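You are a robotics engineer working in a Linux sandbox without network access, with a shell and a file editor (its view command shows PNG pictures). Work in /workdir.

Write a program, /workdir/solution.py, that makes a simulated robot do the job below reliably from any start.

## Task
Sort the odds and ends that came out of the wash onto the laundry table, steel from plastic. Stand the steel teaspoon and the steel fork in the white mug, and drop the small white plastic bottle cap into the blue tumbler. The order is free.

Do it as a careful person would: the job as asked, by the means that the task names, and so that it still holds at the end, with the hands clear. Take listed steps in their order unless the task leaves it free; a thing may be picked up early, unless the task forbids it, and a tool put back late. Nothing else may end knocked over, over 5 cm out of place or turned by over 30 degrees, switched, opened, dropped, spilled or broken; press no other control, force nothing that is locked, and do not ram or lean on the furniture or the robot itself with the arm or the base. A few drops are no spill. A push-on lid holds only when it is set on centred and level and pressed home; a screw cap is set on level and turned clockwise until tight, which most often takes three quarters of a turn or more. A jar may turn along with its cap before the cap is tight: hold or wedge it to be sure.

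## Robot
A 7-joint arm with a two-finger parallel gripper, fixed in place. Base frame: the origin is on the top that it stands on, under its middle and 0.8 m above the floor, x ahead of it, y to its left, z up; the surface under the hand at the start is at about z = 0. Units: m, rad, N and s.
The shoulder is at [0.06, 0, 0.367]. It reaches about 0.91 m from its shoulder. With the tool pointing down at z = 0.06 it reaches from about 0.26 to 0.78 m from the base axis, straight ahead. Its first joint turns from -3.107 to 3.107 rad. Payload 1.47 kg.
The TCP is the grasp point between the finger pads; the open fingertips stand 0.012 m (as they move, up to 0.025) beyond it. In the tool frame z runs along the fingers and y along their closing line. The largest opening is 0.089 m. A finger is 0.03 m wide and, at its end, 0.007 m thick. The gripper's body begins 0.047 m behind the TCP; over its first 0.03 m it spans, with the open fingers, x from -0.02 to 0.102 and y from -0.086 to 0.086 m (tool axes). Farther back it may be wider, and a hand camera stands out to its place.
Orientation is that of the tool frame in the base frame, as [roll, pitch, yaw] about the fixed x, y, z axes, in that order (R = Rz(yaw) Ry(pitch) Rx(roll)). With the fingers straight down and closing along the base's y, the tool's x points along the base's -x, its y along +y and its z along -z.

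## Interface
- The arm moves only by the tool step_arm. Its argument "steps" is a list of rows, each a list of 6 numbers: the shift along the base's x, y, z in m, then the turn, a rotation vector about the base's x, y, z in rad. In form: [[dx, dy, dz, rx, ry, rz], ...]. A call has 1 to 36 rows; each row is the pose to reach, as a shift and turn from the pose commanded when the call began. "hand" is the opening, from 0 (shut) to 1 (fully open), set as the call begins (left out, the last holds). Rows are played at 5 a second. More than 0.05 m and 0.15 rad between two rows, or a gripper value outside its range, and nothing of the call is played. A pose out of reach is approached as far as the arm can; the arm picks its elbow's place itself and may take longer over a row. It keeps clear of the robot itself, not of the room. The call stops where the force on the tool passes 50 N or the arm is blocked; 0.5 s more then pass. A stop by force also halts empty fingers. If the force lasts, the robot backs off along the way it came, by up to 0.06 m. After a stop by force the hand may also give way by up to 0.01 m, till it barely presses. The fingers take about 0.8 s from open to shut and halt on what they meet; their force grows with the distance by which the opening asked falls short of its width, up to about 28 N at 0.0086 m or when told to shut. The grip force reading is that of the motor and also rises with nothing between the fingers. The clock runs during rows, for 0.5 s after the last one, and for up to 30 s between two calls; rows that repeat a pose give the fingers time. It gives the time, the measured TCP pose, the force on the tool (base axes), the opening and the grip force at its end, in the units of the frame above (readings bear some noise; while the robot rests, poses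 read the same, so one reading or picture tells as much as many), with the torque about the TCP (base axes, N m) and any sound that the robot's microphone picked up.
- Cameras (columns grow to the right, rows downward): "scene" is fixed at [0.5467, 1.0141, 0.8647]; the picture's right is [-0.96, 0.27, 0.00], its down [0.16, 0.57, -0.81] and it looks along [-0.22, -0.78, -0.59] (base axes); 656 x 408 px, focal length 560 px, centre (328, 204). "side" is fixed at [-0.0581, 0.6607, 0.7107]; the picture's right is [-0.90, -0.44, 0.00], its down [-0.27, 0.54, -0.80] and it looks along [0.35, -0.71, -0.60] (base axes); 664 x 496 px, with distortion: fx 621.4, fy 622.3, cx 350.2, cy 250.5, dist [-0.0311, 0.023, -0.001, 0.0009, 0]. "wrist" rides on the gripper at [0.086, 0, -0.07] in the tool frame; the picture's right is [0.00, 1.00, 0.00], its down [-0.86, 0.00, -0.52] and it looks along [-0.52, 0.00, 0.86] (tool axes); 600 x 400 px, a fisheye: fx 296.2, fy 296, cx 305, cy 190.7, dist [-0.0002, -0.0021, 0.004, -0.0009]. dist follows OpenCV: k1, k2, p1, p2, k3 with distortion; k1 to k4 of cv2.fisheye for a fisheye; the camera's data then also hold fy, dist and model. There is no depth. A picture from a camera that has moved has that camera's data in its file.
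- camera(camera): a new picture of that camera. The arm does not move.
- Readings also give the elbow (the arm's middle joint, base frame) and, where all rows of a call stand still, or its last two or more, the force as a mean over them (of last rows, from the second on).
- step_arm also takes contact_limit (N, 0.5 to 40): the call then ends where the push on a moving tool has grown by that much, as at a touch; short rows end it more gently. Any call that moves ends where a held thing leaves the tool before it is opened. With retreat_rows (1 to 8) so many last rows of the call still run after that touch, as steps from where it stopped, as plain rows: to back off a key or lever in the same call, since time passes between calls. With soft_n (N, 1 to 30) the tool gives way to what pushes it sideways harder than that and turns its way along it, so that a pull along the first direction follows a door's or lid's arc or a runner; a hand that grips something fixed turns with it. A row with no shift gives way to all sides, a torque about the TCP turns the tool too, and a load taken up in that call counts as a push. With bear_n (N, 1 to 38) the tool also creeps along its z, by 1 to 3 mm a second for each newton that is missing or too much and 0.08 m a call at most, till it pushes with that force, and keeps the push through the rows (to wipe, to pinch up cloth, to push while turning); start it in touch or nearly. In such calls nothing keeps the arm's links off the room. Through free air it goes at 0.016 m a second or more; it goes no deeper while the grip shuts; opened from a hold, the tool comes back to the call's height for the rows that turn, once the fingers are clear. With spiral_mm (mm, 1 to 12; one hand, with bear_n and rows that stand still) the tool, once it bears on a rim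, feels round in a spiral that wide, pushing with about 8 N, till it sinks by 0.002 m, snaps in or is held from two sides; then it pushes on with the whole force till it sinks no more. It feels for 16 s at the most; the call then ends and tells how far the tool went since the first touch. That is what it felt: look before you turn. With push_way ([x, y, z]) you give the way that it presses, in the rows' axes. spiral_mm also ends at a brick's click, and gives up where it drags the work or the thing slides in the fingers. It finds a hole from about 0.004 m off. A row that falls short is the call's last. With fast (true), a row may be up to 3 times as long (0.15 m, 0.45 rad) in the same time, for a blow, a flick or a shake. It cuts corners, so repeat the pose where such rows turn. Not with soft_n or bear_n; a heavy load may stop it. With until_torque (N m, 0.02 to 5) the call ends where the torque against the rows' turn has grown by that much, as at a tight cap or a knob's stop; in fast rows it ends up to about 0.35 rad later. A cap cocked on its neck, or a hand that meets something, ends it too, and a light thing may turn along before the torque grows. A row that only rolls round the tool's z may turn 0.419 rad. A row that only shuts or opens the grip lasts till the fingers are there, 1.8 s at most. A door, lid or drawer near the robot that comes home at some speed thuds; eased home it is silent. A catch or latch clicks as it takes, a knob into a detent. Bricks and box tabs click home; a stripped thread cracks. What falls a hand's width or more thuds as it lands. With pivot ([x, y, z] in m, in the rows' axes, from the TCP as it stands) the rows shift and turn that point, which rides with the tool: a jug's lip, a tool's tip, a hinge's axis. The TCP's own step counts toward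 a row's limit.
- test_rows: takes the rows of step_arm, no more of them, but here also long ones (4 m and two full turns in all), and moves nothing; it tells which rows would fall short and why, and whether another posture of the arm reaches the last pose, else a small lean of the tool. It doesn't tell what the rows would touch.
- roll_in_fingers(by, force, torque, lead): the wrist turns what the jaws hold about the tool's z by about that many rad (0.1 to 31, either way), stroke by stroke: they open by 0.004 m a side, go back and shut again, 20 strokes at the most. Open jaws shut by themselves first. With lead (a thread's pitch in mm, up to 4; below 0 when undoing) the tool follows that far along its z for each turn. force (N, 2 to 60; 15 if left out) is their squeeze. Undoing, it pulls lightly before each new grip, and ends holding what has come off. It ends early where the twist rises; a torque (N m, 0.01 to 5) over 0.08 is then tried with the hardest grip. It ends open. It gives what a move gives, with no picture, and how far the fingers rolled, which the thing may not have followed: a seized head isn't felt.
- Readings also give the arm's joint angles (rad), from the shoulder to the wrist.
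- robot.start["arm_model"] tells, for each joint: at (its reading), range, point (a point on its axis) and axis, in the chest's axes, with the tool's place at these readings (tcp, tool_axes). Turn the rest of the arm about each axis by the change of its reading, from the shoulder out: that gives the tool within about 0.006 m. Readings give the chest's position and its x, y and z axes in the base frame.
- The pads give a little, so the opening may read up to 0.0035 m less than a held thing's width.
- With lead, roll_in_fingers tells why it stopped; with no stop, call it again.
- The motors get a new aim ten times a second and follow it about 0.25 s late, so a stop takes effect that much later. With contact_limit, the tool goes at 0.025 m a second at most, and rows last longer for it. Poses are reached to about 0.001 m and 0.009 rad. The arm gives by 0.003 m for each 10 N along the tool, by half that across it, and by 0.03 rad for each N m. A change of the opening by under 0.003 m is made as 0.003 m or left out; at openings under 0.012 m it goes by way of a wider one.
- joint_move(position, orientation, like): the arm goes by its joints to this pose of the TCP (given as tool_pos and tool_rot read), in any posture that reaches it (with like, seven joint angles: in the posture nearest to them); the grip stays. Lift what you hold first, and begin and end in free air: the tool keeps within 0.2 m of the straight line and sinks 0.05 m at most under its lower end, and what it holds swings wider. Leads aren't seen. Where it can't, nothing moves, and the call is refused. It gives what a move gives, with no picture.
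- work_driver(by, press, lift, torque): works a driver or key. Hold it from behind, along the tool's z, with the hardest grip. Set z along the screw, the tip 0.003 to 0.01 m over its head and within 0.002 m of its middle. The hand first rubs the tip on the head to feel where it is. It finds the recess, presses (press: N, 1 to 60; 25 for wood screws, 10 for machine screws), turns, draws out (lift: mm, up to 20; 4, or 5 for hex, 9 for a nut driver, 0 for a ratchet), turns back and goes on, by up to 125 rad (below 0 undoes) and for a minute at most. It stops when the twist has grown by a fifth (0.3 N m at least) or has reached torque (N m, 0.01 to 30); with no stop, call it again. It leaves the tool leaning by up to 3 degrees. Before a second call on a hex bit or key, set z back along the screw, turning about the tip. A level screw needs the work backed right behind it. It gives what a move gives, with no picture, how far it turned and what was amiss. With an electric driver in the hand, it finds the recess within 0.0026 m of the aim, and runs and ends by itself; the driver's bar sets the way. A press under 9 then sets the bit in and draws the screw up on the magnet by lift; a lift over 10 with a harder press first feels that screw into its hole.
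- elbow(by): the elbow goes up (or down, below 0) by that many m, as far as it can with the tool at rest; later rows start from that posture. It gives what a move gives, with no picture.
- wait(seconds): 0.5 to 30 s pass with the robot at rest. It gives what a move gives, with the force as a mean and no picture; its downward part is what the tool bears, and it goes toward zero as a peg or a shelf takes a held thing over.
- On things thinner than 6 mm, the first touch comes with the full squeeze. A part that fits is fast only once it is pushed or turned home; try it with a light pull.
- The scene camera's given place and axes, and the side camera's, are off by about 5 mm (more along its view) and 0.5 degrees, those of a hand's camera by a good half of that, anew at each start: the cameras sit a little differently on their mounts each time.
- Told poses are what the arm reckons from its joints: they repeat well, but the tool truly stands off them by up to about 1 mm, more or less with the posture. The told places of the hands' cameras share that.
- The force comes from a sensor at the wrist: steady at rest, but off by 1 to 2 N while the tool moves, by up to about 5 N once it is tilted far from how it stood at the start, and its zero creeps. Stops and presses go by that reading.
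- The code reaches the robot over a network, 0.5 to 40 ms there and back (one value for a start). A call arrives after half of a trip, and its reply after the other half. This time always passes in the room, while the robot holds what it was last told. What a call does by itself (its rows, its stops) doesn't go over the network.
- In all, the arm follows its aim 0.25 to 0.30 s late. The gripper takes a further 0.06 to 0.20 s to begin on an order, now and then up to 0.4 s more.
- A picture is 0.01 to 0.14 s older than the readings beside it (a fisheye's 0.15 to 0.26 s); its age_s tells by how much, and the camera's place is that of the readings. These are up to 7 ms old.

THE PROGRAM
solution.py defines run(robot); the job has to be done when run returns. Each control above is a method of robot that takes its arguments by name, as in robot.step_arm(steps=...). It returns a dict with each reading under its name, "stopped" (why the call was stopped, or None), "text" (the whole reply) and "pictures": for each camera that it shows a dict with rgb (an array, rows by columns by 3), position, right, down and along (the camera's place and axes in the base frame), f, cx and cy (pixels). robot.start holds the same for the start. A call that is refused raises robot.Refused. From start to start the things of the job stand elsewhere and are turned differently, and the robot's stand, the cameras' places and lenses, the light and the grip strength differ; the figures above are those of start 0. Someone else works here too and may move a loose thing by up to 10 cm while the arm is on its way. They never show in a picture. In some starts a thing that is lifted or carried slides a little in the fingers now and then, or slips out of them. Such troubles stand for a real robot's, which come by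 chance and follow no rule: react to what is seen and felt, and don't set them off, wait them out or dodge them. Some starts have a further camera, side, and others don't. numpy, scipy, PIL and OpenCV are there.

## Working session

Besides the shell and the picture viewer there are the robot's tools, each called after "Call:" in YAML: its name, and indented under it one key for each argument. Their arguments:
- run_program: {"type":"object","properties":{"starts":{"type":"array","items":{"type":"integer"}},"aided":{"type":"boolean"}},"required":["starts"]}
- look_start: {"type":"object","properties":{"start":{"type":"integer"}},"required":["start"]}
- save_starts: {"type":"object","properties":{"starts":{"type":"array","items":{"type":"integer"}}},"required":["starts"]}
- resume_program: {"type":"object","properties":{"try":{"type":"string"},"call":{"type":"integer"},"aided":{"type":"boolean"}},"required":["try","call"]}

Start 0 reads:
time: 0.0
tool_pos: [0.3794, -0.0978, 0.401]
tool_rot: [-3.138, -0.002, -3.14]
contact_force: [0.0, 0.0, 0.0]
moment: [0.0, 0.0, 0.0]
grip_width: 0.0888
grasp_force: 0.0
joint angles: [-1.491, -0.86, 0.817, 2.251, 0.581, 1.562, 2.253]
elbow: [0.0819, 0.201, 0.585]
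chest position: [0.0, -0.0002, 0.3671]
chest axes: [[1.0, -0.0002, 0.0], [0.0002, 1.0, 0.0], [0.0, 0.0, 1.0]]
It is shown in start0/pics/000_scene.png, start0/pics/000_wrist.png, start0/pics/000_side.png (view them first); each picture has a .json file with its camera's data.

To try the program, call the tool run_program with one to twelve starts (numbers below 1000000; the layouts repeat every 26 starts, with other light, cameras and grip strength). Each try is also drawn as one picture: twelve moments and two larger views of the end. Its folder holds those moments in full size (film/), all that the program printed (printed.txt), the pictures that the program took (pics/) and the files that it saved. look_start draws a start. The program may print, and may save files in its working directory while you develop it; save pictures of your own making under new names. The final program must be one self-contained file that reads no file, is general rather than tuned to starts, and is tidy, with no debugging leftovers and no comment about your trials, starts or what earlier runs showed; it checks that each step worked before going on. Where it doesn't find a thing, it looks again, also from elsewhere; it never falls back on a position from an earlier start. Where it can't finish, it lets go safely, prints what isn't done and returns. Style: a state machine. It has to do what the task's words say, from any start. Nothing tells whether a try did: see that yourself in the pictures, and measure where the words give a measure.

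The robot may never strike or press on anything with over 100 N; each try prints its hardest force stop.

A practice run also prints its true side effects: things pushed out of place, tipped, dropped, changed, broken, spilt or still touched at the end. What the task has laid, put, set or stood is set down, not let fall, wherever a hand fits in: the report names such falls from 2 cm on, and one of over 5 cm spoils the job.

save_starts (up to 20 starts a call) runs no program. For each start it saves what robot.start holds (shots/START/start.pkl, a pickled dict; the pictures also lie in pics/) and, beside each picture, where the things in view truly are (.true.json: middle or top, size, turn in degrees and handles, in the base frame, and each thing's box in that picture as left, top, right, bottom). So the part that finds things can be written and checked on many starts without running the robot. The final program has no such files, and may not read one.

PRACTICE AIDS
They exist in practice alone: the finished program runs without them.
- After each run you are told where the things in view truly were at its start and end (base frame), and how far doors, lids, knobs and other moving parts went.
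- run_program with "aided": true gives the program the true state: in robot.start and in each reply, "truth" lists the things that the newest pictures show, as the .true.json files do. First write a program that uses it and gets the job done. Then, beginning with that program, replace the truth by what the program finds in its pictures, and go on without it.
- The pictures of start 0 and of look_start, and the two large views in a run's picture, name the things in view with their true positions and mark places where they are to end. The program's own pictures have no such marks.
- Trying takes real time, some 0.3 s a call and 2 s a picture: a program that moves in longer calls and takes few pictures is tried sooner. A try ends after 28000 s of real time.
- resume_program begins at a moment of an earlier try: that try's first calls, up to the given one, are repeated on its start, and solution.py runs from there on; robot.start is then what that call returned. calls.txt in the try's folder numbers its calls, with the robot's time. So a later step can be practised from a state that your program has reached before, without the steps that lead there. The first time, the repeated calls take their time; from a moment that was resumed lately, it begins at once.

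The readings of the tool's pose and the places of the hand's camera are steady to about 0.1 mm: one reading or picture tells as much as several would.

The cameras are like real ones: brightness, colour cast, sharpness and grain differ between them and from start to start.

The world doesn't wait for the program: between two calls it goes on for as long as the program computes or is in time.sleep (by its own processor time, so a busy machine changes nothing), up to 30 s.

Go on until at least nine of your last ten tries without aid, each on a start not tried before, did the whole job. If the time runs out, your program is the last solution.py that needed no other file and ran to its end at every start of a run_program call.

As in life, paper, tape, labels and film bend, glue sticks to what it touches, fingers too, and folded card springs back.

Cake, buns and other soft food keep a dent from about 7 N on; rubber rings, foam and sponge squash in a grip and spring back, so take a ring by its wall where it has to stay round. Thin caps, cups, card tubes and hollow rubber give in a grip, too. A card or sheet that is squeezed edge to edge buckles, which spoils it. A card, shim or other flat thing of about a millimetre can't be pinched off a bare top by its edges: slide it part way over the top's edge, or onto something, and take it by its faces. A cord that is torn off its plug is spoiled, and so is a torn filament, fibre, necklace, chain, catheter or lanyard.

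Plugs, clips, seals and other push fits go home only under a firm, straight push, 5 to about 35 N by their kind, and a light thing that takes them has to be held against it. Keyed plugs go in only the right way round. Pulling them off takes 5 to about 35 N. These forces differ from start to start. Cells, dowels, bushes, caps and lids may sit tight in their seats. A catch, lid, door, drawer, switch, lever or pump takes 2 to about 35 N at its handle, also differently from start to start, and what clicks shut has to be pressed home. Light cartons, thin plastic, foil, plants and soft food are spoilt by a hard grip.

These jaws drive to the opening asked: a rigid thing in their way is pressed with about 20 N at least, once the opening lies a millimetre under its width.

```bash
cd /workdir; ls -laR . | head -50; cat start0/pics/*.json; nproc; python3 -c "import cv2, scipy, numpy; print(cv2.__version__, scipy.__version__, numpy.__version__)"; python3 --version; pip list 2>/dev/null
```

```text
.:
total 16
drwxr-xr-x  4 agent agent 4096 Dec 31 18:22 .
drwxr-xr-x 22 root  root  4096 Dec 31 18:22 ..
drwxr-xr-x  2 agent agent 4096 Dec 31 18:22 pics
drwxr-xr-x  3 agent agent 4096 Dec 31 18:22 start0

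./pics:
total 8
drwxr-xr-x 2 agent agent 4096 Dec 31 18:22 .
drwxr-xr-x 4 agent agent 4096 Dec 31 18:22 ..

./start0:
total 12
drwxr-xr-x 3 agent agent 4096 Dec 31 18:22 .
drwxr-xr-x 4 agent agent 4096 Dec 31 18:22 ..
drwxr-xr-x 2 agent agent 4096 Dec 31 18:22 pics

./start0/pics:
total 1312
drwxr-xr-x 2 agent agent   4096 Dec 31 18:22 .
drwxr-xr-x 3 agent agent   4096 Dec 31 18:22 ..
-rw-r--r-- 1 agent agent    197 Jan  1  1970 000_scene.json
-rw-r--r-- 1 agent agent 431383 Jan  1  1970 000_scene.png
-rw-r--r-- 1 agent agent    277 Jan  1  1970 000_side.json
-rw-r--r-- 1 agent agent 492975 Jan  1  1970 000_side.png
-rw-r--r-- 1 agent agent    274 Jan  1  1970 000_wrist.json
-rw-r--r-- 1 agent agent 390817 Jan  1  1970 000_wrist.png
{"position": [0.5467, 1.0141, 0.8647], "right": [-0.9635, 0.2676, 0.0], "down": [0.157, 0.5653, -0.8098], "along": [-0.2167, -0.7803, -0.5867], "f": 560.5, "cx": 328.0, "cy": 204.0, "age_s": 0.126}{"position": [-0.0581, 0.6607, 0.7107], "right": [-0.8958, -0.4445, 0.0], "down": [-0.2681, 0.5403, -0.7976], "along": [0.3545, -0.7145, -0.6032], "f": 621.4, "cx": 350.2, "cy": 250.5, "fy": 622.3, "dist": [-0.0311, 0.023, -0.001, 0.0009, 0], "model": "radial", "age_s": 0.091}{"position": [0.2928, -0.0979, 0.4719], "right": [0.0002, 1.0, -0.0049], "down": [0.8581, 0.0024, 0.5135], "along": [0.5135, -0.0043, -0.8581], "f": 296.2, "cx": 305.0, "cy": 190.7, "fy": 296.0, "dist": [-0.0002, -0.0021, 0.004, -0.0009], "model": "fisheye", "age_s": 0.179}2
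4.12.0 1.16.1 2.3.5
Python 3.13.15
```

View /workdir/start0/pics/000_scene.png

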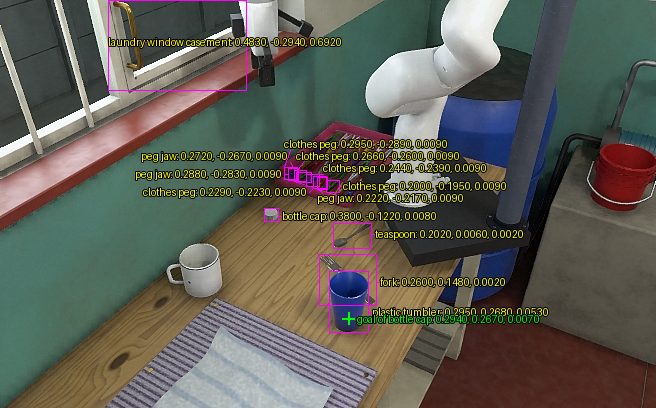

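View /workdir/start0/pics/000_wrist.png

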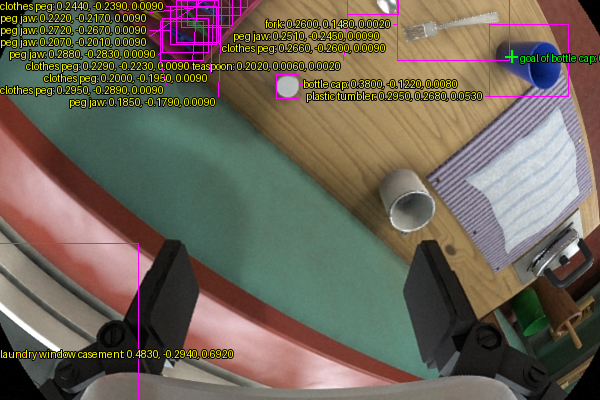

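View /workdir/start0/pics/000_side.png

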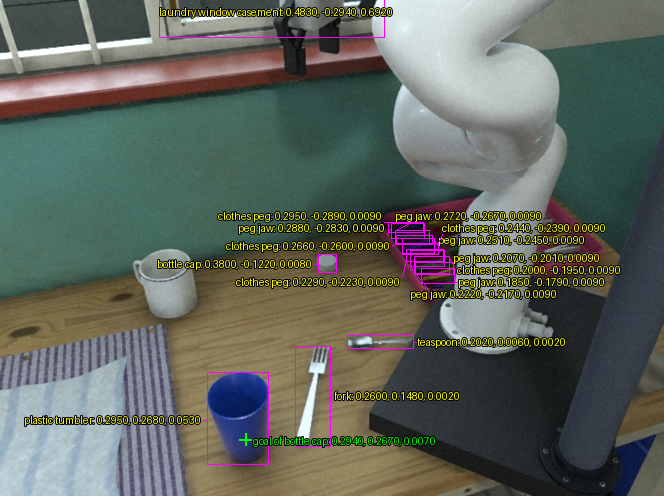

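Call:
save_starts:
  starts: [0,1,2,3,4,5,6,7,8,9,10,11,12,13,14,15,16,17,18,19]

```text
shots/0: start.pkl, pics/000_scene.true.json, pics/000_wrist.true.json, pics/000_side.true.json
shots/1: start.pkl, pics/000_scene.true.json, pics/000_wrist.true.json, pics/000_side.true.json
shots/2: start.pkl, pics/000_scene.true.json, pics/000_wrist.true.json, pics/000_side.true.json
shots/3: start.pkl, pics/000_scene.true.json, pics/000_wrist.true.json, pics/000_side.true.json
shots/4: start.pkl, pics/000_scene.true.json, pics/000_wrist.true.json, pics/000_side.true.json
shots/5: start.pkl, pics/000_scene.true.json, pics/000_wrist.true.json, pics/000_side.true.json
shots/6: start.pkl, pics/000_scene.true.json, pics/000_wrist.true.json, pics/000_side.true.json
shots/7: start.pkl, pics/000_scene.true.json, pics/000_wrist.true.json, pics/000_side.true.json
shots/8: start.pkl, pics/000_scene.true.json, pics/000_wrist.true.json, pics/000_side.true.json
shots/9: start.pkl, pics/000_scene.true.json, pics/000_wrist.true.json, pics/000_side.true.json
shots/10: start.pkl, pics/000_scene.true.json, pics/000_wrist.true.json, pics/000_side.true.json
shots/11: start.pkl, pics/000_scene.true.json, pics/000_wrist.true.json, pics/000_side.true.json
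shots/12: start.pkl, pics/000_scene.true.json, pics/000_wrist.true.json, pics/000_side.true.json
shots/13: start.pkl, pics/000_scene.true.json, pics/000_wrist.true.json, pics/000_side.true.json
shots/14: start.pkl, pics/000_scene.true.json, pics/000_wrist.true.json, pics/000_side.true.json
shots/15: start.pkl, pics/000_scene.true.json, pics/000_wrist.true.json, pics/000_side.true.json
shots/16: start.pkl, pics/000_scene.true.json, pics/000_wrist.true.json, pics/000_side.true.json
shots/17: start.pkl, pics/000_scene.true.json, pics/000_wrist.true.json, pics/000_side.true.json
shots/18: start.pkl, pics/000_scene.true.json, pics/000_wrist.true.json, pics/000_side.true.json
shots/19: start.pkl, pics/000_scene.true.json, pics/000_wrist.true.json, pics/000_side.true.json
```

Call:
save_starts:
  starts: [20,21,22,23,24,25]

```text
shots/20: start.pkl, pics/000_scene.true.json, pics/000_wrist.true.json, pics/000_side.true.json
shots/21: start.pkl, pics/000_scene.true.json, pics/000_wrist.true.json, pics/000_side.true.json
shots/22: start.pkl, pics/000_scene.true.json, pics/000_wrist.true.json, pics/000_side.true.json
shots/23: start.pkl, pics/000_scene.true.json, pics/000_wrist.true.json, pics/000_side.true.json
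shots/24: start.pkl, pics/000_scene.true.json, pics/000_wrist.true.json, pics/000_side.true.json
shots/25: start.pkl, pics/000_scene.true.json, pics/000_wrist.true.json, pics/000_side.true.json
```

```bash
cd /workdir; ls shots/0 shots/0/pics; cat shots/0/pics/000_scene.true.json; echo; python3 -c "
import pickle
s=pickle.load(open('shots/0/start.pkl','rb'))
for k,v in s.items():
    if k=='pictures':
        for c,p in v.items(): print(c,{a:(b if a!='rgb' else b.shape) for a,b in p.items()})
    else: print(k,repr(v))
"
```

```text
shots/0:
pics
start.pkl

shots/0/pics:
000_scene.json
000_scene.png
000_scene.true.json
000_side.json
000_side.png
000_side.true.json
000_wrist.json
000_wrist.png
000_wrist.true.json
{"time_s": 0.0, "things": [{"name": "teaspoon", "centre": [0.202, 0.006, 0.002], "size": [0.13, 0.025, 0.005], "yaw": 31.0, "tilt": 0, "foot_top_z": [0.0, 0.005], "handles": [[0.18, -0.008, 0.002]], "box": [333, 223, 371, 248]}, {"name": "fork", "centre": [0.26, 0.148, 0.002], "size": [0.185, 0.024, 0.004], "yaw": -70.0, "tilt": 0, "foot_top_z": [0.0, 0.004], "handles": [[0.247, 0.182, 0.002]], "box": [319, 254, 376, 305]}, {"name": "bottle cap", "centre": [0.38, -0.122, 0.008], "size": [0.034, 0.034, 0.016], "yaw": 15.0, "tilt": 0, "foot_top_z": [0.0, 0.016], "box": [264, 208, 278, 221]}, {"name": "plastic tumbler", "centre": [0.295, 0.268, 0.053], "size": [0.074, 0.075, 0.105], "yaw": 46.0, "tilt": 0, "foot_top_z": [0.0, 0.105], "box": [329, 271, 368, 332]}, {"name": "laundry window casement", "centre": [0.483, -0.294, 0.692], "handles": [[0.619, -0.093, 0.493]], "moves": "turns", "axis": [0.0, 0.0, -1.0], "pivot": [0.314, -0.485, 0.35], "now": 0.0, "shut_open": [0.0, 70.0], "box": [108, 0, 246, 90]}, {"name": "peg jaw", "centre": [0.251, -0.245, 0.009], "moves":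 "turns", "axis": [0.0, 0.0, -1.0], "pivot": [0.247, -0.242, 0.009], "now": -0.0, "shut_open": [0.0, 18.0]}, {"name": "clothes peg", "centre": [0.244, -0.239, 0.009], "size": [0.072, 0.009, 0.01], "yaw": 49.0, "tilt": 0, "foot_top_z": [0.004, 0.014], "box": [306, 174, 319, 186]}, {"name": "clothes peg", "centre": [0.229, -0.223, 0.009], "size": [0.072, 0.009, 0.01], "yaw": -131.0, "tilt": 0, "foot_top_z": [0.004, 0.014], "box": [313, 176, 326, 188]}, {"name": "peg jaw", "centre": [0.222, -0.217, 0.009], "moves": "turns", "axis": [0.0, 0.0, -1.0], "pivot": [0.226, -0.22, 0.009], "now": -0.0, "shut_open": [0.0, 18.0], "box": [317, 177, 327, 189]}, {"name": "clothes peg", "centre": [0.266, -0.26, 0.009], "size": [0.072, 0.009, 0.01], "yaw": 42.0, "tilt": 0, "foot_top_z": [0.004, 0.014], "box": [296, 172, 311, 182]}, {"name": "peg jaw", "centre": [0.272, -0.267, 0.009], "moves": "turns", "axis": [0.0, 0.0, -1.0], "pivot": [0.269, -0.264, 0.009], "now": -0.0, "shut_open": [0.0, 18.0], "box": [294, 170, 306, 181]}, {"name": "peg jaw", "centre": [0.207, -0.201, 0.009], "moves": "turns", "axis": [0.0, 0.0, -1.0], "pivot": [0.204, -0.198, 0.009], "now": -0.0, "shut_open": [0.0, 18.0]}, {"name": "clothes peg", "centre": [0.2, -0.195, 0.009], "size": [0.072, 0.009, 0.01], "yaw": 48.0, "tilt": 0, "foot_top_z": [0.004, 0.014], "box": [326, 180, 339, 192]}, {"name": "peg jaw", "centre": [0.288, -0.283, 0.009], "moves": "turns", "axis": [0.0, 0.0, -1.0], "pivot": [0.291, -0.286, 0.009], "now": -0.0, "shut_open": [0.0, 18.0], "box": [288, 168, 298, 180]}, {"name": "clothes peg", "centre": [0.295, -0.289, 0.009], "size": [0.072, 0.009, 0.01], "yaw": -132.0, "tilt": 0, "foot_top_z": [0.004, 0.014], "box": [284, 167, 297, 179]}, {"name": "peg jaw", "centre": [0.185, -0.179, 0.009], "moves":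 "turns", "axis": [0.0, 0.0, -1.0], "pivot": [0.182, -0.176, 0.009], "now": -0.0, "shut_open": [0.0, 18.0]}]}
stopped None
text 'time: 0.0\ntool_pos: [0.3794, -0.0978, 0.401]\ntool_rot: [-3.138, -0.002, -3.14]\ncontact_force: [0.0, 0.0, 0.0]\nmoment: [0.0, 0.0, 0.0]\ngrip_width: 0.0888\ngrasp_force: 0.0\njoint angles: [-1.491, -0.86, 0.817, 2.251, 0.581, 1.562, 2.253]\nelbow: [0.0819, 0.201, 0.585]\nchest position: [0.0, -0.0002, 0.3671]\nchest axes: [[1.0, -0.0002, 0.0], [0.0002, 1.0, 0.0], [0.0, 0.0, 1.0]]'
time 0.0
tool_pos [0.3794, -0.0978, 0.401]
tool_rot [-3.138, -0.002, -3.14]
contact_force [0.0, 0.0, 0.0]
moment [0.0, 0.0, 0.0]
grip_width 0.0888
grasp_force 0.0
joint angles [-1.491, -0.86, 0.817, 2.251, 0.581, 1.562, 2.253]
elbow [0.0819, 0.201, 0.585]
chest position [0.0, -0.0002, 0.3671]
chest axes [[1.0, -0.0002, 0.0], [0.0002, 1.0, 0.0], [0.0, 0.0, 1.0]]
scene {'position': array([0.5467, 1.0141, 0.8647]), 'right': array([-0.9635,  0.2676,  0.    ]), 'down': array([ 0.157 ,  0.5653, -0.8098]), 'along': array([-0.2167, -0.7803, -0.5867]), 'f': 560.5, 'cx': 328.0, 'cy': 204.0, 'age_s': 0.126, 'rgb': (408, 656, 3)}
wrist {'position': array([ 0.2928, -0.0979,  0.4719]), 'right': array([ 2.0e-04,  1.0e+00, -4.9e-03]), 'down': array([0.8581, 0.0024, 0.5135]), 'along': array([ 0.5135, -0.0043, -0.8581]), 'f': 296.2, 'cx': 305.0, 'cy': 190.7, 'fy': 296.0, 'dist': array([-0.0002, -0.0021,  0.004 , -0.0009]), 'model': 'fisheye', 'age_s': 0.179, 'rgb': (400, 600, 3)}
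side {'position': array([-0.0581,  0.6607,  0.7107]), 'right': array([-0.8958, -0.4445,  0.    ]), 'down': array([-0.2681,  0.5403, -0.7976]), 'along': array([ 0.3545, -0.7145, -0.6032]), 'f': 621.4, 'cx': 350.2, 'cy': 250.5, 'fy': 622.3, 'dist': array([-0.0311,  0.023 , -0.001 ,  0.0009,  0.    ]), 'model': 'radial', 'age_s': 0.091, 'rgb': (496, 664, 3)}
arm_model {'at': [-1.49016, -0.85975, 0.81699, 2.25078, 0.58119, 1.56207, 2.2527], 'range': [[-3.05433, 3.05433], [-2.02458, 2.05949], [-3.05433, 3.05433], [-0.05236, 3.15905], [-3.05433, 3.05433], [-1.65806, 3.10669], [-3.05433, 3.05433]], 'point': [[0.06, 0.0, 0.0], [0.06, 0.0, 0.0], [0.0421, 0.2213, 0.1913], [0.0821, 0.201, 0.2185], [0.3319, -0.0379, 0.2806], [0.3319, -0.0379, 0.2806], [0.3797, -0.0972, 0.1837]], 'axis': [[0.0, 0.0, 1.0], [0.9967, 0.0806, 0.0], [-0.0611, 0.7552, 0.6527], [0.6438, 0.5295, -0.5524], [0.6315, -0.7754, -0.0072], [0.7754, 0.6315, -0.004], [-0.0021, -0.0037, -1.0]], 'slides': [False, False, False, False, False, False, False], 'tcp': [0.3794, -0.0977, 0.0339], 'tool_axes': [[-1.0, -0.0017, 0.0021], [-0.0017, 1.0, -0.0037], [-0.0021, -0.0037, -1.0]]}
```

```bash
cd /workdir; cat > tab.py <<'E'
import json,pickle,glob,numpy as np
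for s in range(26):
    st=pickle.load(open(f'shots/{s}/start.pkl','rb'))
    th={}
    for f in glob.glob(f'shots/{s}/pics/*.true.json'):
        for t in json.load(open(f))['things']:
            th[t['name']]=t
    print(s,st['tool_pos'],st['tool_rot'],list(st['pictures']), st['chest position'])
    for n,t in th.items():
        if 'peg' in n: continue
        print('    ',n,t['centre'],t.get('size'),t.get('yaw'),t.get('handles'), 'r=%.3f'%np.hypot(*t['centre'][:2]), t.get('foot_top_z'))
E
python3 tab.py
python3 - <<'E'
import cv2,numpy as np
for cam in ['scene','wrist','side']:
  for k,rng in enumerate([range(0,9),range(9,18),range(18,26)]):
    ims=[]
    for s in rng:
        im=cv2.imread(f'/workdir/shots/{s}/pics/000_{cam}.png')
        im=cv2.resize(im,(656,420)); cv2.putText(im,str(s),(5,25),0,1,(0,255,255),2); ims.append(im)
    while len(ims)<9: ims.append(ims[0]*0)
    cv2.imwrite(f'/tmp/m_{cam}{k}.png',np.vstack([np.hstack(ims[i:i+3]) for i in (0,3,6)]))
E
```

```text
0 [0.3794, -0.0978, 0.401] [-3.138, -0.002, -3.14] ['scene', 'wrist', 'side'] [0.0, -0.0002, 0.3671]
     teaspoon [0.202, 0.006, 0.002] [0.13, 0.025, 0.005] 31.0 [[0.18, -0.008, 0.002]] r=0.202 [0.0, 0.005]
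     fork [0.26, 0.148, 0.002] [0.185, 0.024, 0.004] -70.0 [[0.247, 0.182, 0.002]] r=0.299 [0.0, 0.004]
     bottle cap [0.38, -0.122, 0.008] [0.034, 0.034, 0.016] 15.0 None r=0.399 [0.0, 0.016]
     plastic tumbler [0.295, 0.268, 0.053] [0.074, 0.075, 0.105] 46.0 None r=0.399 [0.0, 0.105]
     laundry window casement [0.483, -0.294, 0.692] None None [[0.619, -0.093, 0.493]] r=0.565 None
1 [0.3523, 0.3653, 0.3578] [-3.142, 0.0, 3.142] ['scene', 'wrist', 'side'] [-0.0001, -0.0001, 0.367]
     teaspoon [0.388, -0.06, 0.002] [0.13, 0.025, 0.005] 69.0 [[0.379, -0.085, 0.002]] r=0.393 [0.0, 0.005]Traceback (most recent call last):
  File "/workdir/tab.py", line 11, in <module>
    print('    ',n,t['centre'],t.get('size'),t.get('yaw'),t.get('handles'), 'r=%.3f'%np.hypot(*t['centre'][:2]), t.get('foot_top_z'))
                   ~^^^^^^^^^^
KeyError: 'centre'
```

```bash
cd /workdir; cat > tab.py <<'E'
import json,pickle,glob,numpy as np
for s in range(26):
    st=pickle.load(open(f'shots/{s}/start.pkl','rb'))
    th={}
    for f in glob.glob(f'shots/{s}/pics/*.true.json'):
        for t in json.load(open(f))['things']:
            th[t['name']]=t
    print(s,st['tool_pos'],st['tool_rot'],list(st['pictures']))
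    for n,t in sorted(th.items()):
        if 'peg' in n: continue
        if 'centre' not in t: print('    ',t); continue
        print('    ',n,t['centre'],t.get('size'),t.get('yaw'),t.get('handles'), 'r=%.3f'%np.hypot(*t['centre'][:2]), t.get('foot_top_z'))
E
python3 tab.py
```

```text
0 [0.3794, -0.0978, 0.401] [-3.138, -0.002, -3.14] ['scene', 'wrist', 'side']
     bottle cap [0.38, -0.122, 0.008] [0.034, 0.034, 0.016] 15.0 None r=0.399 [0.0, 0.016]
     fork [0.26, 0.148, 0.002] [0.185, 0.024, 0.004] -70.0 [[0.247, 0.182, 0.002]] r=0.299 [0.0, 0.004]
     laundry window casement [0.483, -0.294, 0.692] None None [[0.619, -0.093, 0.493]] r=0.565 None
     plastic tumbler [0.295, 0.268, 0.053] [0.074, 0.075, 0.105] 46.0 None r=0.399 [0.0, 0.105]
     teaspoon [0.202, 0.006, 0.002] [0.13, 0.025, 0.005] 31.0 [[0.18, -0.008, 0.002]] r=0.202 [0.0, 0.005]
1 [0.3523, 0.3653, 0.3578] [-3.142, 0.0, 3.142] ['scene', 'wrist', 'side']
     bottle cap [0.21, -0.025, 0.008] [0.034, 0.034, 0.016] -139.0 None r=0.211 [0.0, 0.016]
     fork [0.2, 0.122, 0.002] [0.185, 0.024, 0.004] 127.0 [[0.222, 0.093, 0.002]] r=0.234 [0.0, 0.004]
     {'name': 'mug', 'top': [0.54, -0.022, 0.004], 'size': [0.056, 0.056], 'yaw': 68.0}
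     pillowcase [0.524, 0.399, 0.009] None None None r=0.659 None
     plastic tumbler [0.305, 0.137, 0.053] [0.074, 0.075, 0.105] -89.0 None r=0.334 [0.0, 0.105]
     teaspoon [0.388, -0.06, 0.002] [0.13, 0.025, 0.005] 69.0 [[0.379, -0.085, 0.002]] r=0.393 [0.0, 0.005]
2 [0.1497, 0.024, 0.1882] [-3.089, 0.354, 0.323] ['scene', 'wrist', 'side']
     bottle cap [0.394, -0.197, 0.008] [0.034, 0.034, 0.016] -80.0 None r=0.441 [0.0, 0.016]
     enamel mug [0.411, 0.05, 0.043] [0.11, 0.081, 0.085] 145.0 None r=0.414 [0.0, 0.085]
     fork [0.248, 0.006, 0.002] [0.185, 0.024, 0.004] -109.0 [[0.26, 0.041, 0.002]] r=0.248 [0.0, 0.004]
     plastic tumbler [0.174, 0.118, 0.053] [0.074, 0.075, 0.105] -119.0 None r=0.210 [0.0, 0.105]
     teaspoon [0.323, -0.124, 0.002] [0.13, 0.025, 0.005] -164.0 [[0.348, -0.117, 0.002]] r=0.346 [0.0, 0.005]
3 [0.2146, 0.4546, 0.3574] [-3.142, 0.0, 3.141] ['scene', 'wrist', 'side']
     bottle cap [0.18, 0.115, 0.008] [0.034, 0.034, 0.016] -172.0 None r=0.214 [0.0, 0.016]
     enamel mug [0.38, 0.3, 0.043] [0.11, 0.081, 0.085] -92.0 None r=0.484 [0.0, 0.085]
     fork [0.328, 0.494, 0.002] [0.185, 0.024, 0.004] -107.0 [[0.338, 0.53, 0.002]] r=0.593 [0.0, 0.004]
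     pillowcase [0.088, 0.653, 0.009] None None None r=0.659 None
     plastic tumbler [0.059, 0.315, 0.032] [0.074, 0.075, 0.105] 172.0 None r=0.320 [-0.023, 0.086]
     teaspoon [0.225, 0.286, 0.002] [0.13, 0.025, 0.005] 49.0 [[0.208, 0.266, 0.002]] r=0.364 [0.0, 0.005]
4 [0.439, 0.3039, 0.3487] [-3.141, 0.0, 3.141] ['scene', 'wrist', 'side']
     bottle cap [0.293, -0.125, 0.008] [0.034, 0.034, 0.016] -178.0 None r=0.319 [0.0, 0.016]
     enamel mug [0.641, 0.104, 0.043] [0.11, 0.081, 0.085] 46.0 None r=0.649 [0.0, 0.085]
     fork [0.518, -0.023, 0.002] [0.185, 0.024, 0.004] -128.0 [[0.54, 0.006, 0.002]] r=0.519 [0.0, 0.004]
     pillowcase [0.524, 0.399, 0.009] None None None r=0.659 None
     plastic tumbler [0.237, 0.129, 0.053] [0.074, 0.075, 0.105] 101.0 None r=0.270 [0.0, 0.105]
     teaspoon [0.251, -0.016, 0.002] [0.13, 0.025, 0.005] 49.0 [[0.234, -0.036, 0.002]] r=0.252 [0.0, 0.005]
5 [0.0147, -0.3595, 0.4087] [3.142, 0.0, -3.14] ['scene', 'wrist', 'side']
     bottle cap [0.229, -0.242, 0.008] [0.034, 0.034, 0.016] 134.0 None r=0.333 [0.0, 0.016]
     fork [0.324, -0.213, 0.002] [0.185, 0.024, 0.004] -125.0 [[0.345, -0.183, 0.002]] r=0.388 [0.0, 0.004]
     laundry window casement [0.083, -0.549, 0.692] None None [[0.322, -0.504, 0.493]] r=0.555 None
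     {'name': 'mug', 'top': [0.281, -0.376, 0.004], 'size': [0.056, 0.056], 'yaw': 96.0}
     plastic tumbler [0.244, -0.003, 0.053] [0.074, 0.075, 0.105] -97.0 None r=0.244 [0.0, 0.105]
     teaspoon [0.107, -0.213, 0.002] [0.13, 0.025, 0.005] -143.0 [[0.128, -0.197, 0.002]] r=0.238 [0.0, 0.005]
6 [0.218, -0.2906, 0.4026] [3.141, 0.0, -3.14] ['scene', 'wrist', 'side']
     bottle cap [0.089, -0.194, 0.008] [0.034, 0.034, 0.016] 110.0 None r=0.213 [0.0, 0.016]
     enamel mug [0.312, -0.361, 0.043] [0.11, 0.081, 0.085] 59.0 None r=0.477 [0.0, 0.085]
     fork [0.253, -0.163, 0.002] [0.185, 0.024, 0.004] 171.0 [[0.29, -0.169, 0.002]] r=0.301 [0.0, 0.004]
     laundry window casement [0.083, -0.549, 0.692] None None [[0.322, -0.504, 0.493]] r=0.555 None
     {'name': 'mug', 'top': [0.304, -0.374, 0.004], 'size': [0.056, 0.056], 'yaw': 59.0}
     plastic tumbler [0.208, -0.039, 0.053] [0.074, 0.075, 0.105] 18.0 None r=0.212 [0.0, 0.105]
     teaspoon [0.178, -0.282, 0.002] [0.13, 0.025, 0.005] 66.0 [[0.167, -0.306, 0.002]] r=0.333 [0.0, 0.005]
7 [0.2794, 0.3146, 0.3416] [3.142, -0.002, 3.14] ['scene', 'wrist', 'side']
     bottle cap [0.279, -0.143, 0.008] [0.034, 0.034, 0.016] 113.0 None r=0.314 [0.0, 0.016]
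     fork [0.192, 0.203, 0.002] [0.185, 0.024, 0.004] 51.0 [[0.168, 0.174, 0.002]] r=0.279 [0.0, 0.004]
     {'name': 'mug', 'top': [0.618, 0.092, 0.004], 'size': [0.056, 0.056], 'yaw': 137.0}
     pillowcase [0.524, 0.399, 0.009] None None None r=0.659 None
     plastic tumbler [0.346, 0.022, 0.053] [0.074, 0.075, 0.105] -145.0 None r=0.347 [0.0, 0.105]
     teaspoon [0.213, -0.035, 0.002] [0.13, 0.025, 0.005] -24.0 [[0.189, -0.024, 0.002]] r=0.216 [0.0, 0.005]
8 [0.4014, -0.1918, 0.4224] [3.141, 0.0, 3.142] ['scene', 'wrist', 'side']
     bottle cap [0.408, -0.056, 0.008] [0.034, 0.034, 0.016] 94.0 None r=0.412 [0.0, 0.016]
     fork [0.284, -0.072, 0.002] [0.185, 0.024, 0.004] -64.0 [[0.268, -0.039, 0.002]] r=0.293 [0.0, 0.004]
     laundry window casement [0.447, -0.329, 0.692] None None [[0.584, -0.129, 0.493]] r=0.555 None
     plastic tumbler [0.193, 0.264, 0.053] [0.074, 0.075, 0.105] 8.0 None r=0.327 [0.0, 0.105]
     teaspoon [0.287, 0.093, 0.002] [0.13, 0.025, 0.005] -71.0 [[0.279, 0.118, 0.002]] r=0.302 [0.0, 0.005]
9 [0.2179, -0.3254, 0.3617] [-3.14, 0.0, 3.14] ['scene', 'wrist', 'side']
     bottle cap [0.238, -0.209, 0.008] [0.034, 0.034, 0.016] 146.0 None r=0.317 [0.0, 0.016]
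     enamel mug [0.349, -0.366, 0.043] [0.11, 0.081, 0.085] 179.0 None r=0.506 [0.0, 0.085]
     fork [0.116, -0.202, 0.002] [0.185, 0.024, 0.004] 180.0 [[0.153, -0.202, 0.002]] r=0.233 [0.0, 0.004]
     laundry window casement [0.083, -0.549, 0.692] None None [[0.322, -0.504, 0.493]] r=0.555 None
     plastic tumbler [0.351, -0.157, 0.053] [0.074, 0.075, 0.105] -53.0 None r=0.385 [0.0, 0.105]
     teaspoon [0.199, -0.099, 0.002] [0.13, 0.025, 0.005] 110.0 [[0.208, -0.123, 0.002]] r=0.222 [0.0, 0.005]
10 [0.2548, 0.4556, 0.393] [-3.14, 0.0, 3.142] ['scene', 'wrist', 'side']
     bottle cap [0.333, 0.245, 0.008] [0.034, 0.034, 0.016] 101.0 None r=0.413 [0.0, 0.016]
     enamel mug [0.36, 0.368, 0.043] [0.11, 0.081, 0.085] -178.0 None r=0.515 [0.0, 0.085]
     fork [0.23, 0.32, 0.002] [0.185, 0.024, 0.004] 90.0 [[0.23, 0.283, 0.002]] r=0.394 [0.0, 0.004]
     plastic tumbler [0.093, 0.324, 0.053] [0.074, 0.075, 0.105] -129.0 None r=0.337 [0.0, 0.105]
     teaspoon [0.199, 0.117, 0.002] [0.13, 0.025, 0.005] -35.0 [[0.178, 0.132, 0.002]] r=0.231 [0.0, 0.005]
11 [0.4117, 0.0453, 0.4154] [3.14, 0.002, 3.14] ['scene', 'wrist', 'side']
     bottle cap [0.3, -0.233, 0.008] [0.034, 0.034, 0.016] 27.0 None r=0.380 [0.0, 0.016]
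     enamel mug [0.444, 0.033, 0.043] [0.11, 0.081, 0.085] -35.0 None r=0.445 [0.0, 0.085]
     fork [0.238, 0.029, 0.002] [0.185, 0.024, 0.004] 107.0 [[0.249, -0.007, 0.002]] r=0.240 [0.0, 0.004]
     {'name': 'mug', 'top': [0.432, 0.042, 0.004], 'size': [0.056, 0.056], 'yaw': -35.0}
     plastic tumbler [0.291, 0.238, 0.053] [0.074, 0.075, 0.105] -46.0 None r=0.376 [0.0, 0.105]
     teaspoon [0.387, -0.144, 0.002] [0.13, 0.025, 0.005] 100.0 [[0.392, -0.17, 0.002]] r=0.413 [0.0, 0.005]
12 [0.4505, -0.1072, 0.3641] [-3.141, 0.0, -3.14] ['scene', 'wrist', 'side']
     bottle cap [0.181, -0.24, 0.008] [0.034, 0.034, 0.016] 95.0 None r=0.301 [0.0, 0.016]
     fork [0.215, -0.065, 0.002] [0.185, 0.024, 0.004] -160.0 [[0.25, -0.052, 0.002]] r=0.225 [0.0, 0.004]
     {'name': 'mug', 'top': [0.164, -0.343, 0.004], 'size': [0.056, 0.056], 'yaw': 156.0}
     pillowcase [0.653, -0.088, 0.009] None None None r=0.659 None
     plastic tumbler [0.335, -0.229, 0.053] [0.074, 0.075, 0.105] 128.0 None r=0.406 [0.0, 0.105]
     teaspoon [0.101, -0.179, 0.002] [0.13, 0.025, 0.005] -99.0 [[0.105, -0.153, 0.002]] r=0.206 [0.0, 0.005]
13 [0.419, -0.0119, 0.4119] [-3.14, 0.0, 3.138] ['scene', 'wrist', 'side']
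     bottle cap [0.286, -0.101, 0.008] [0.034, 0.034, 0.016] -178.0 None r=0.303 [0.0, 0.016]
     enamel mug [0.515, 0.066, 0.043] [0.11, 0.081, 0.085] 53.0 None r=0.519 [0.0, 0.085]
     fork [0.21, 0.066, 0.002] [0.185, 0.024, 0.004] -166.0 [[0.246, 0.075, 0.002]] r=0.220 [0.0, 0.004]
     laundry window casement [0.483, -0.294, 0.692] None None [[0.619, -0.093, 0.493]] r=0.565 None
     {'name': 'mug', 'top': [0.506, 0.054, 0.004], 'size': [0.056, 0.056], 'yaw': 53.0}
     plastic tumbler [0.345, 0.272, 0.053] [0.074, 0.075, 0.105] -70.0 None r=0.439 [0.0, 0.105]
     teaspoon [0.438, -0.021, 0.002] [0.13, 0.025, 0.005] 125.0 [[0.453, -0.042, 0.002]] r=0.439 [0.0, 0.005]
14 [0.4134, -0.0062, 0.4126] [-3.14, 0.0, -3.142] ['scene', 'wrist', 'side']
     bottle cap [0.172, -0.28, 0.008] [0.034, 0.034, 0.016] 18.0 None r=0.329 [0.0, 0.016]
     fork [0.215, -0.07, 0.002] [0.185, 0.024, 0.004] -157.0 [[0.249, -0.056, 0.002]] r=0.226 [0.0, 0.004]
     plastic tumbler [0.393, 0.004, 0.053] [0.074, 0.075, 0.105] -114.0 None r=0.393 [0.0, 0.105]
     teaspoon [0.189, -0.179, 0.002] [0.13, 0.025, 0.005] -173.0 [[0.215, -0.176, 0.002]] r=0.260 [0.0, 0.005]
15 [0.4366, 0.0869, 0.3613] [3.141, 0.0, -3.142] ['scene', 'wrist', 'side']
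     bottle cap [0.376, -0.205, 0.008] [0.034, 0.034, 0.016] 102.0 None r=0.428 [0.0, 0.016]
     enamel mug [0.567, 0.088, 0.043] [0.11, 0.081, 0.085] -116.0 None r=0.574 [0.0, 0.085]
     fork [0.301, -0.001, 0.002] [0.185, 0.024, 0.004] 78.0 [[0.293, -0.038, 0.002]] r=0.301 [0.0, 0.004]
     plastic tumbler [0.19, 0.268, 0.053] [0.074, 0.075, 0.105] 130.0 None r=0.329 [0.0, 0.105]
     teaspoon [0.192, 0.074, 0.002] [0.13, 0.025, 0.005] 81.0 [[0.187, 0.049, 0.002]] r=0.206 [0.0, 0.005]
16 [0.4506, -0.0063, 0.3434] [3.14, 0.0, 3.14] ['scene', 'wrist', 'side']
     bottle cap [0.208, -0.357, 0.008] [0.034, 0.034, 0.016] 93.0 None r=0.413 [0.0, 0.016]
     enamel mug [0.416, -0.181, 0.043] [0.11, 0.081, 0.085] -16.0 None r=0.454 [0.0, 0.085]
     fork [0.171, -0.21, 0.002] [0.185, 0.024, 0.004] -9.0 [[0.134, -0.204, 0.002]] r=0.271 [0.0, 0.004]
     {'name': 'mug', 'top': [0.402, -0.177, 0.004], 'size': [0.056, 0.056], 'yaw': -16.0}
     pillowcase [0.703, -0.038, 0.009] None None None r=0.704 None
     plastic tumbler [0.377, 0.088, 0.053] [0.074, 0.075, 0.105] -83.0 None r=0.387 [0.0, 0.105]
     teaspoon [0.206, -0.096, 0.002] [0.13, 0.025, 0.005] 151.0 [[0.229, -0.108, 0.002]] r=0.227 [0.0, 0.005]
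17 [0.1011, -0.4416, 0.4144] [-3.14, 0.0, -3.14] ['scene', 'wrist', 'side']
     bottle cap [-0.218, -0.376, 0.008] [0.034, 0.034, 0.016] 87.0 None r=0.435 [0.0, 0.016]
     enamel mug [-0.011, -0.549, 0.043] [0.11, 0.081, 0.085] -81.0 None r=0.549 [0.0, 0.085]
     fork [0.001, -0.209, 0.002] [0.185, 0.024, 0.004] 43.0 [[-0.026, -0.234, 0.002]] r=0.209 [0.0, 0.004]
     {'name': 'mug', 'top': [-0.013, -0.534, 0.004], 'size': [0.056, 0.056], 'yaw': -81.0}
     plastic tumbler [0.223, -0.203, 0.053] [0.074, 0.075, 0.105] -148.0 None r=0.302 [0.0, 0.105]
     teaspoon [0.115, -0.273, 0.002] [0.13, 0.025, 0.005] -142.0 [[0.135, -0.257, 0.002]] r=0.296 [0.0, 0.005]
18 [0.3821, 0.0863, 0.3637] [-3.141, 0.0, 3.14] ['scene', 'wrist', 'side']
     bottle cap [0.342, -0.076, 0.008] [0.034, 0.034, 0.016] 96.0 None r=0.350 [0.0, 0.016]
     enamel mug [0.483, -0.089, 0.043] [0.11, 0.081, 0.085] -121.0 None r=0.491 [0.0, 0.085]
     fork [0.239, 0.035, 0.002] [0.185, 0.024, 0.004] -13.0 [[0.203, 0.043, 0.002]] r=0.242 [0.0, 0.004]
     {'name': 'mug', 'top': [0.491, -0.076, 0.004], 'size': [0.056, 0.056], 'yaw': -121.0}
     plastic tumbler [0.227, 0.326, 0.053] [0.074, 0.075, 0.105] -170.0 None r=0.397 [0.0, 0.105]
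     teaspoon [0.359, 0.111, 0.002] [0.13, 0.025, 0.005] 68.0 [[0.349, 0.087, 0.002]] r=0.376 [0.0, 0.005]
19 [0.0936, -0.4479, 0.4219] [-3.142, 0.0, -3.14] ['scene', 'wrist', 'side']
     bottle cap [0.019, -0.182, 0.008] [0.034, 0.034, 0.016] -151.0 None r=0.183 [0.0, 0.016]
     enamel mug [0.085, -0.605, 0.043] [0.11, 0.081, 0.085] 134.0 None r=0.611 [0.0, 0.085]
     fork [0.149, -0.391, 0.002] [0.185, 0.024, 0.004] 116.0 [[0.165, -0.424, 0.002]] r=0.418 [0.0, 0.004]
     {'name': 'mug', 'top': [0.096, -0.616, 0.004], 'size': [0.056, 0.056], 'yaw': 134.0}
     plastic tumbler [0.229, -0.117, 0.053] [0.074, 0.075, 0.105] -41.0 None r=0.257 [0.0, 0.105]
     teaspoon [0.001, -0.346, 0.002] [0.13, 0.025, 0.005] 43.0 [[-0.018, -0.364, 0.002]] r=0.346 [0.0, 0.005]
20 [0.0044, 0.5334, 0.3714] [3.141, 0.0, -3.139] ['scene', 'wrist', 'side']
     bottle cap [0.31, 0.239, 0.008] [0.034, 0.034, 0.016] 137.0 None r=0.391 [0.0, 0.016]
     fork [0.13, 0.331, 0.002] [0.185, 0.024, 0.004] -107.0 [[0.141, 0.366, 0.002]] r=0.356 [0.0, 0.004]
     pillowcase [0.088, 0.653, 0.009] None None None r=0.659 None
     plastic tumbler [0.019, 0.351, 0.053] [0.074, 0.075, 0.105] 179.0 None r=0.352 [0.0, 0.105]
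     teaspoon [0.242, 0.121, 0.002] [0.13, 0.025, 0.005] 49.0 [[0.225, 0.101, 0.002]] r=0.271 [0.0, 0.005]
21 [0.0785, 0.4218, 0.4089] [3.141, 0.002, 3.141] ['scene', 'wrist', 'side']
     bottle cap [0.226, 0.114, 0.008] [0.034, 0.034, 0.016] 165.0 None r=0.253 [0.0, 0.016]
     fork [0.227, 0.292, 0.002] [0.185, 0.024, 0.004] -19.0 [[0.192, 0.304, 0.002]] r=0.370 [0.0, 0.004]
     plastic tumbler [0.19, 0.386, 0.053] [0.074, 0.075, 0.105] -134.0 None r=0.430 [0.0, 0.105]
     teaspoon [0.349, 0.098, 0.002] [0.13, 0.025, 0.005] 4.0 [[0.323, 0.096, 0.002]] r=0.362 [0.0, 0.005]
22 [0.3706, 0.1288, 0.3891] [-3.141, 0.002, 3.142] ['scene', 'wrist', 'side']
     bottle cap [0.231, -0.118, 0.008] [0.034, 0.034, 0.016] -160.0 None r=0.259 [0.0, 0.016]
     enamel mug [0.531, 0.022, 0.043] [0.11, 0.081, 0.085] -104.0 None r=0.531 [0.0, 0.085]
     fork [0.322, 0.045, 0.002] [0.185, 0.024, 0.004] 140.0 [[0.351, 0.021, 0.002]] r=0.325 [0.0, 0.004]
     plastic tumbler [0.407, 0.091, 0.053] [0.074, 0.075, 0.105] -112.0 None r=0.417 [0.0, 0.105]
     teaspoon [0.318, -0.123, 0.002] [0.13, 0.025, 0.005] 131.0 [[0.335, -0.143, 0.002]] r=0.341 [0.0, 0.005]
23 [0.0809, -0.383, 0.4193] [3.14, 0.0, -3.14] ['scene', 'wrist', 'side']
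     bottle cap [0.046, -0.312, 0.008] [0.034, 0.034, 0.016] -22.0 None r=0.315 [0.0, 0.016]
     fork [0.296, -0.222, 0.002] [0.185, 0.024, 0.004] 51.0 [[0.272, -0.251, 0.002]] r=0.370 [0.0, 0.004]
     laundry window casement [0.083, -0.499, 0.692] None None [[0.322, -0.454, 0.493]] r=0.506 None
     plastic tumbler [0.256, 0.062, 0.053] [0.074, 0.075, 0.105] 125.0 None r=0.263 [0.0, 0.105]
     teaspoon [0.092, -0.195, 0.002] [0.13, 0.025, 0.005] -118.0 [[0.104, -0.172, 0.002]] r=0.216 [0.0, 0.005]
24 [0.4597, 0.0549, 0.3424] [-3.141, 0.0, 3.139] ['scene', 'wrist', 'side']
     bottle cap [0.402, -0.154, 0.008] [0.034, 0.034, 0.016] 58.0 None r=0.430 [0.0, 0.016]
     enamel mug [0.374, -0.036, 0.043] [0.11, 0.081, 0.085] -24.0 None r=0.376 [0.0, 0.085]
     fork [0.18, 0.102, 0.002] [0.185, 0.024, 0.004] 145.0 [[0.21, 0.081, 0.002]] r=0.207 [0.0, 0.004]
     {'name': 'mug', 'top': [0.361, -0.03, 0.004], 'size': [0.056, 0.056], 'yaw': -24.0}
     plastic tumbler [0.229, 0.268, 0.053] [0.074, 0.075, 0.105] 160.0 None r=0.353 [0.0, 0.105]
     teaspoon [0.237, -0.114, 0.002] [0.13, 0.025, 0.005] 85.0 [[0.235, -0.14, 0.002]] r=0.263 [0.0, 0.005]
25 [0.2966, 0.4119, 0.3975] [3.141, 0.0, 3.14] ['scene', 'wrist', 'side']
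     bottle cap [0.366, -0.165, 0.008] [0.034, 0.034, 0.016] -136.0 None r=0.401 [0.0, 0.016]
     fork [0.241, 0.073, 0.002] [0.185, 0.024, 0.004] -41.0 [[0.213, 0.097, 0.002]] r=0.252 [0.0, 0.004]
     {'name': 'mug', 'top': [0.429, 0.078, 0.004], 'size': [0.056, 0.056], 'yaw': 57.0}
     plastic tumbler [0.174, 0.277, 0.053] [0.074, 0.075, 0.105] 60.0 None r=0.327 [0.0, 0.105]
     teaspoon [0.201, -0.011, 0.002] [0.13, 0.025, 0.005] -127.0 [[0.216, 0.009, 0.002]] r=0.201 [0.0, 0.005]
```

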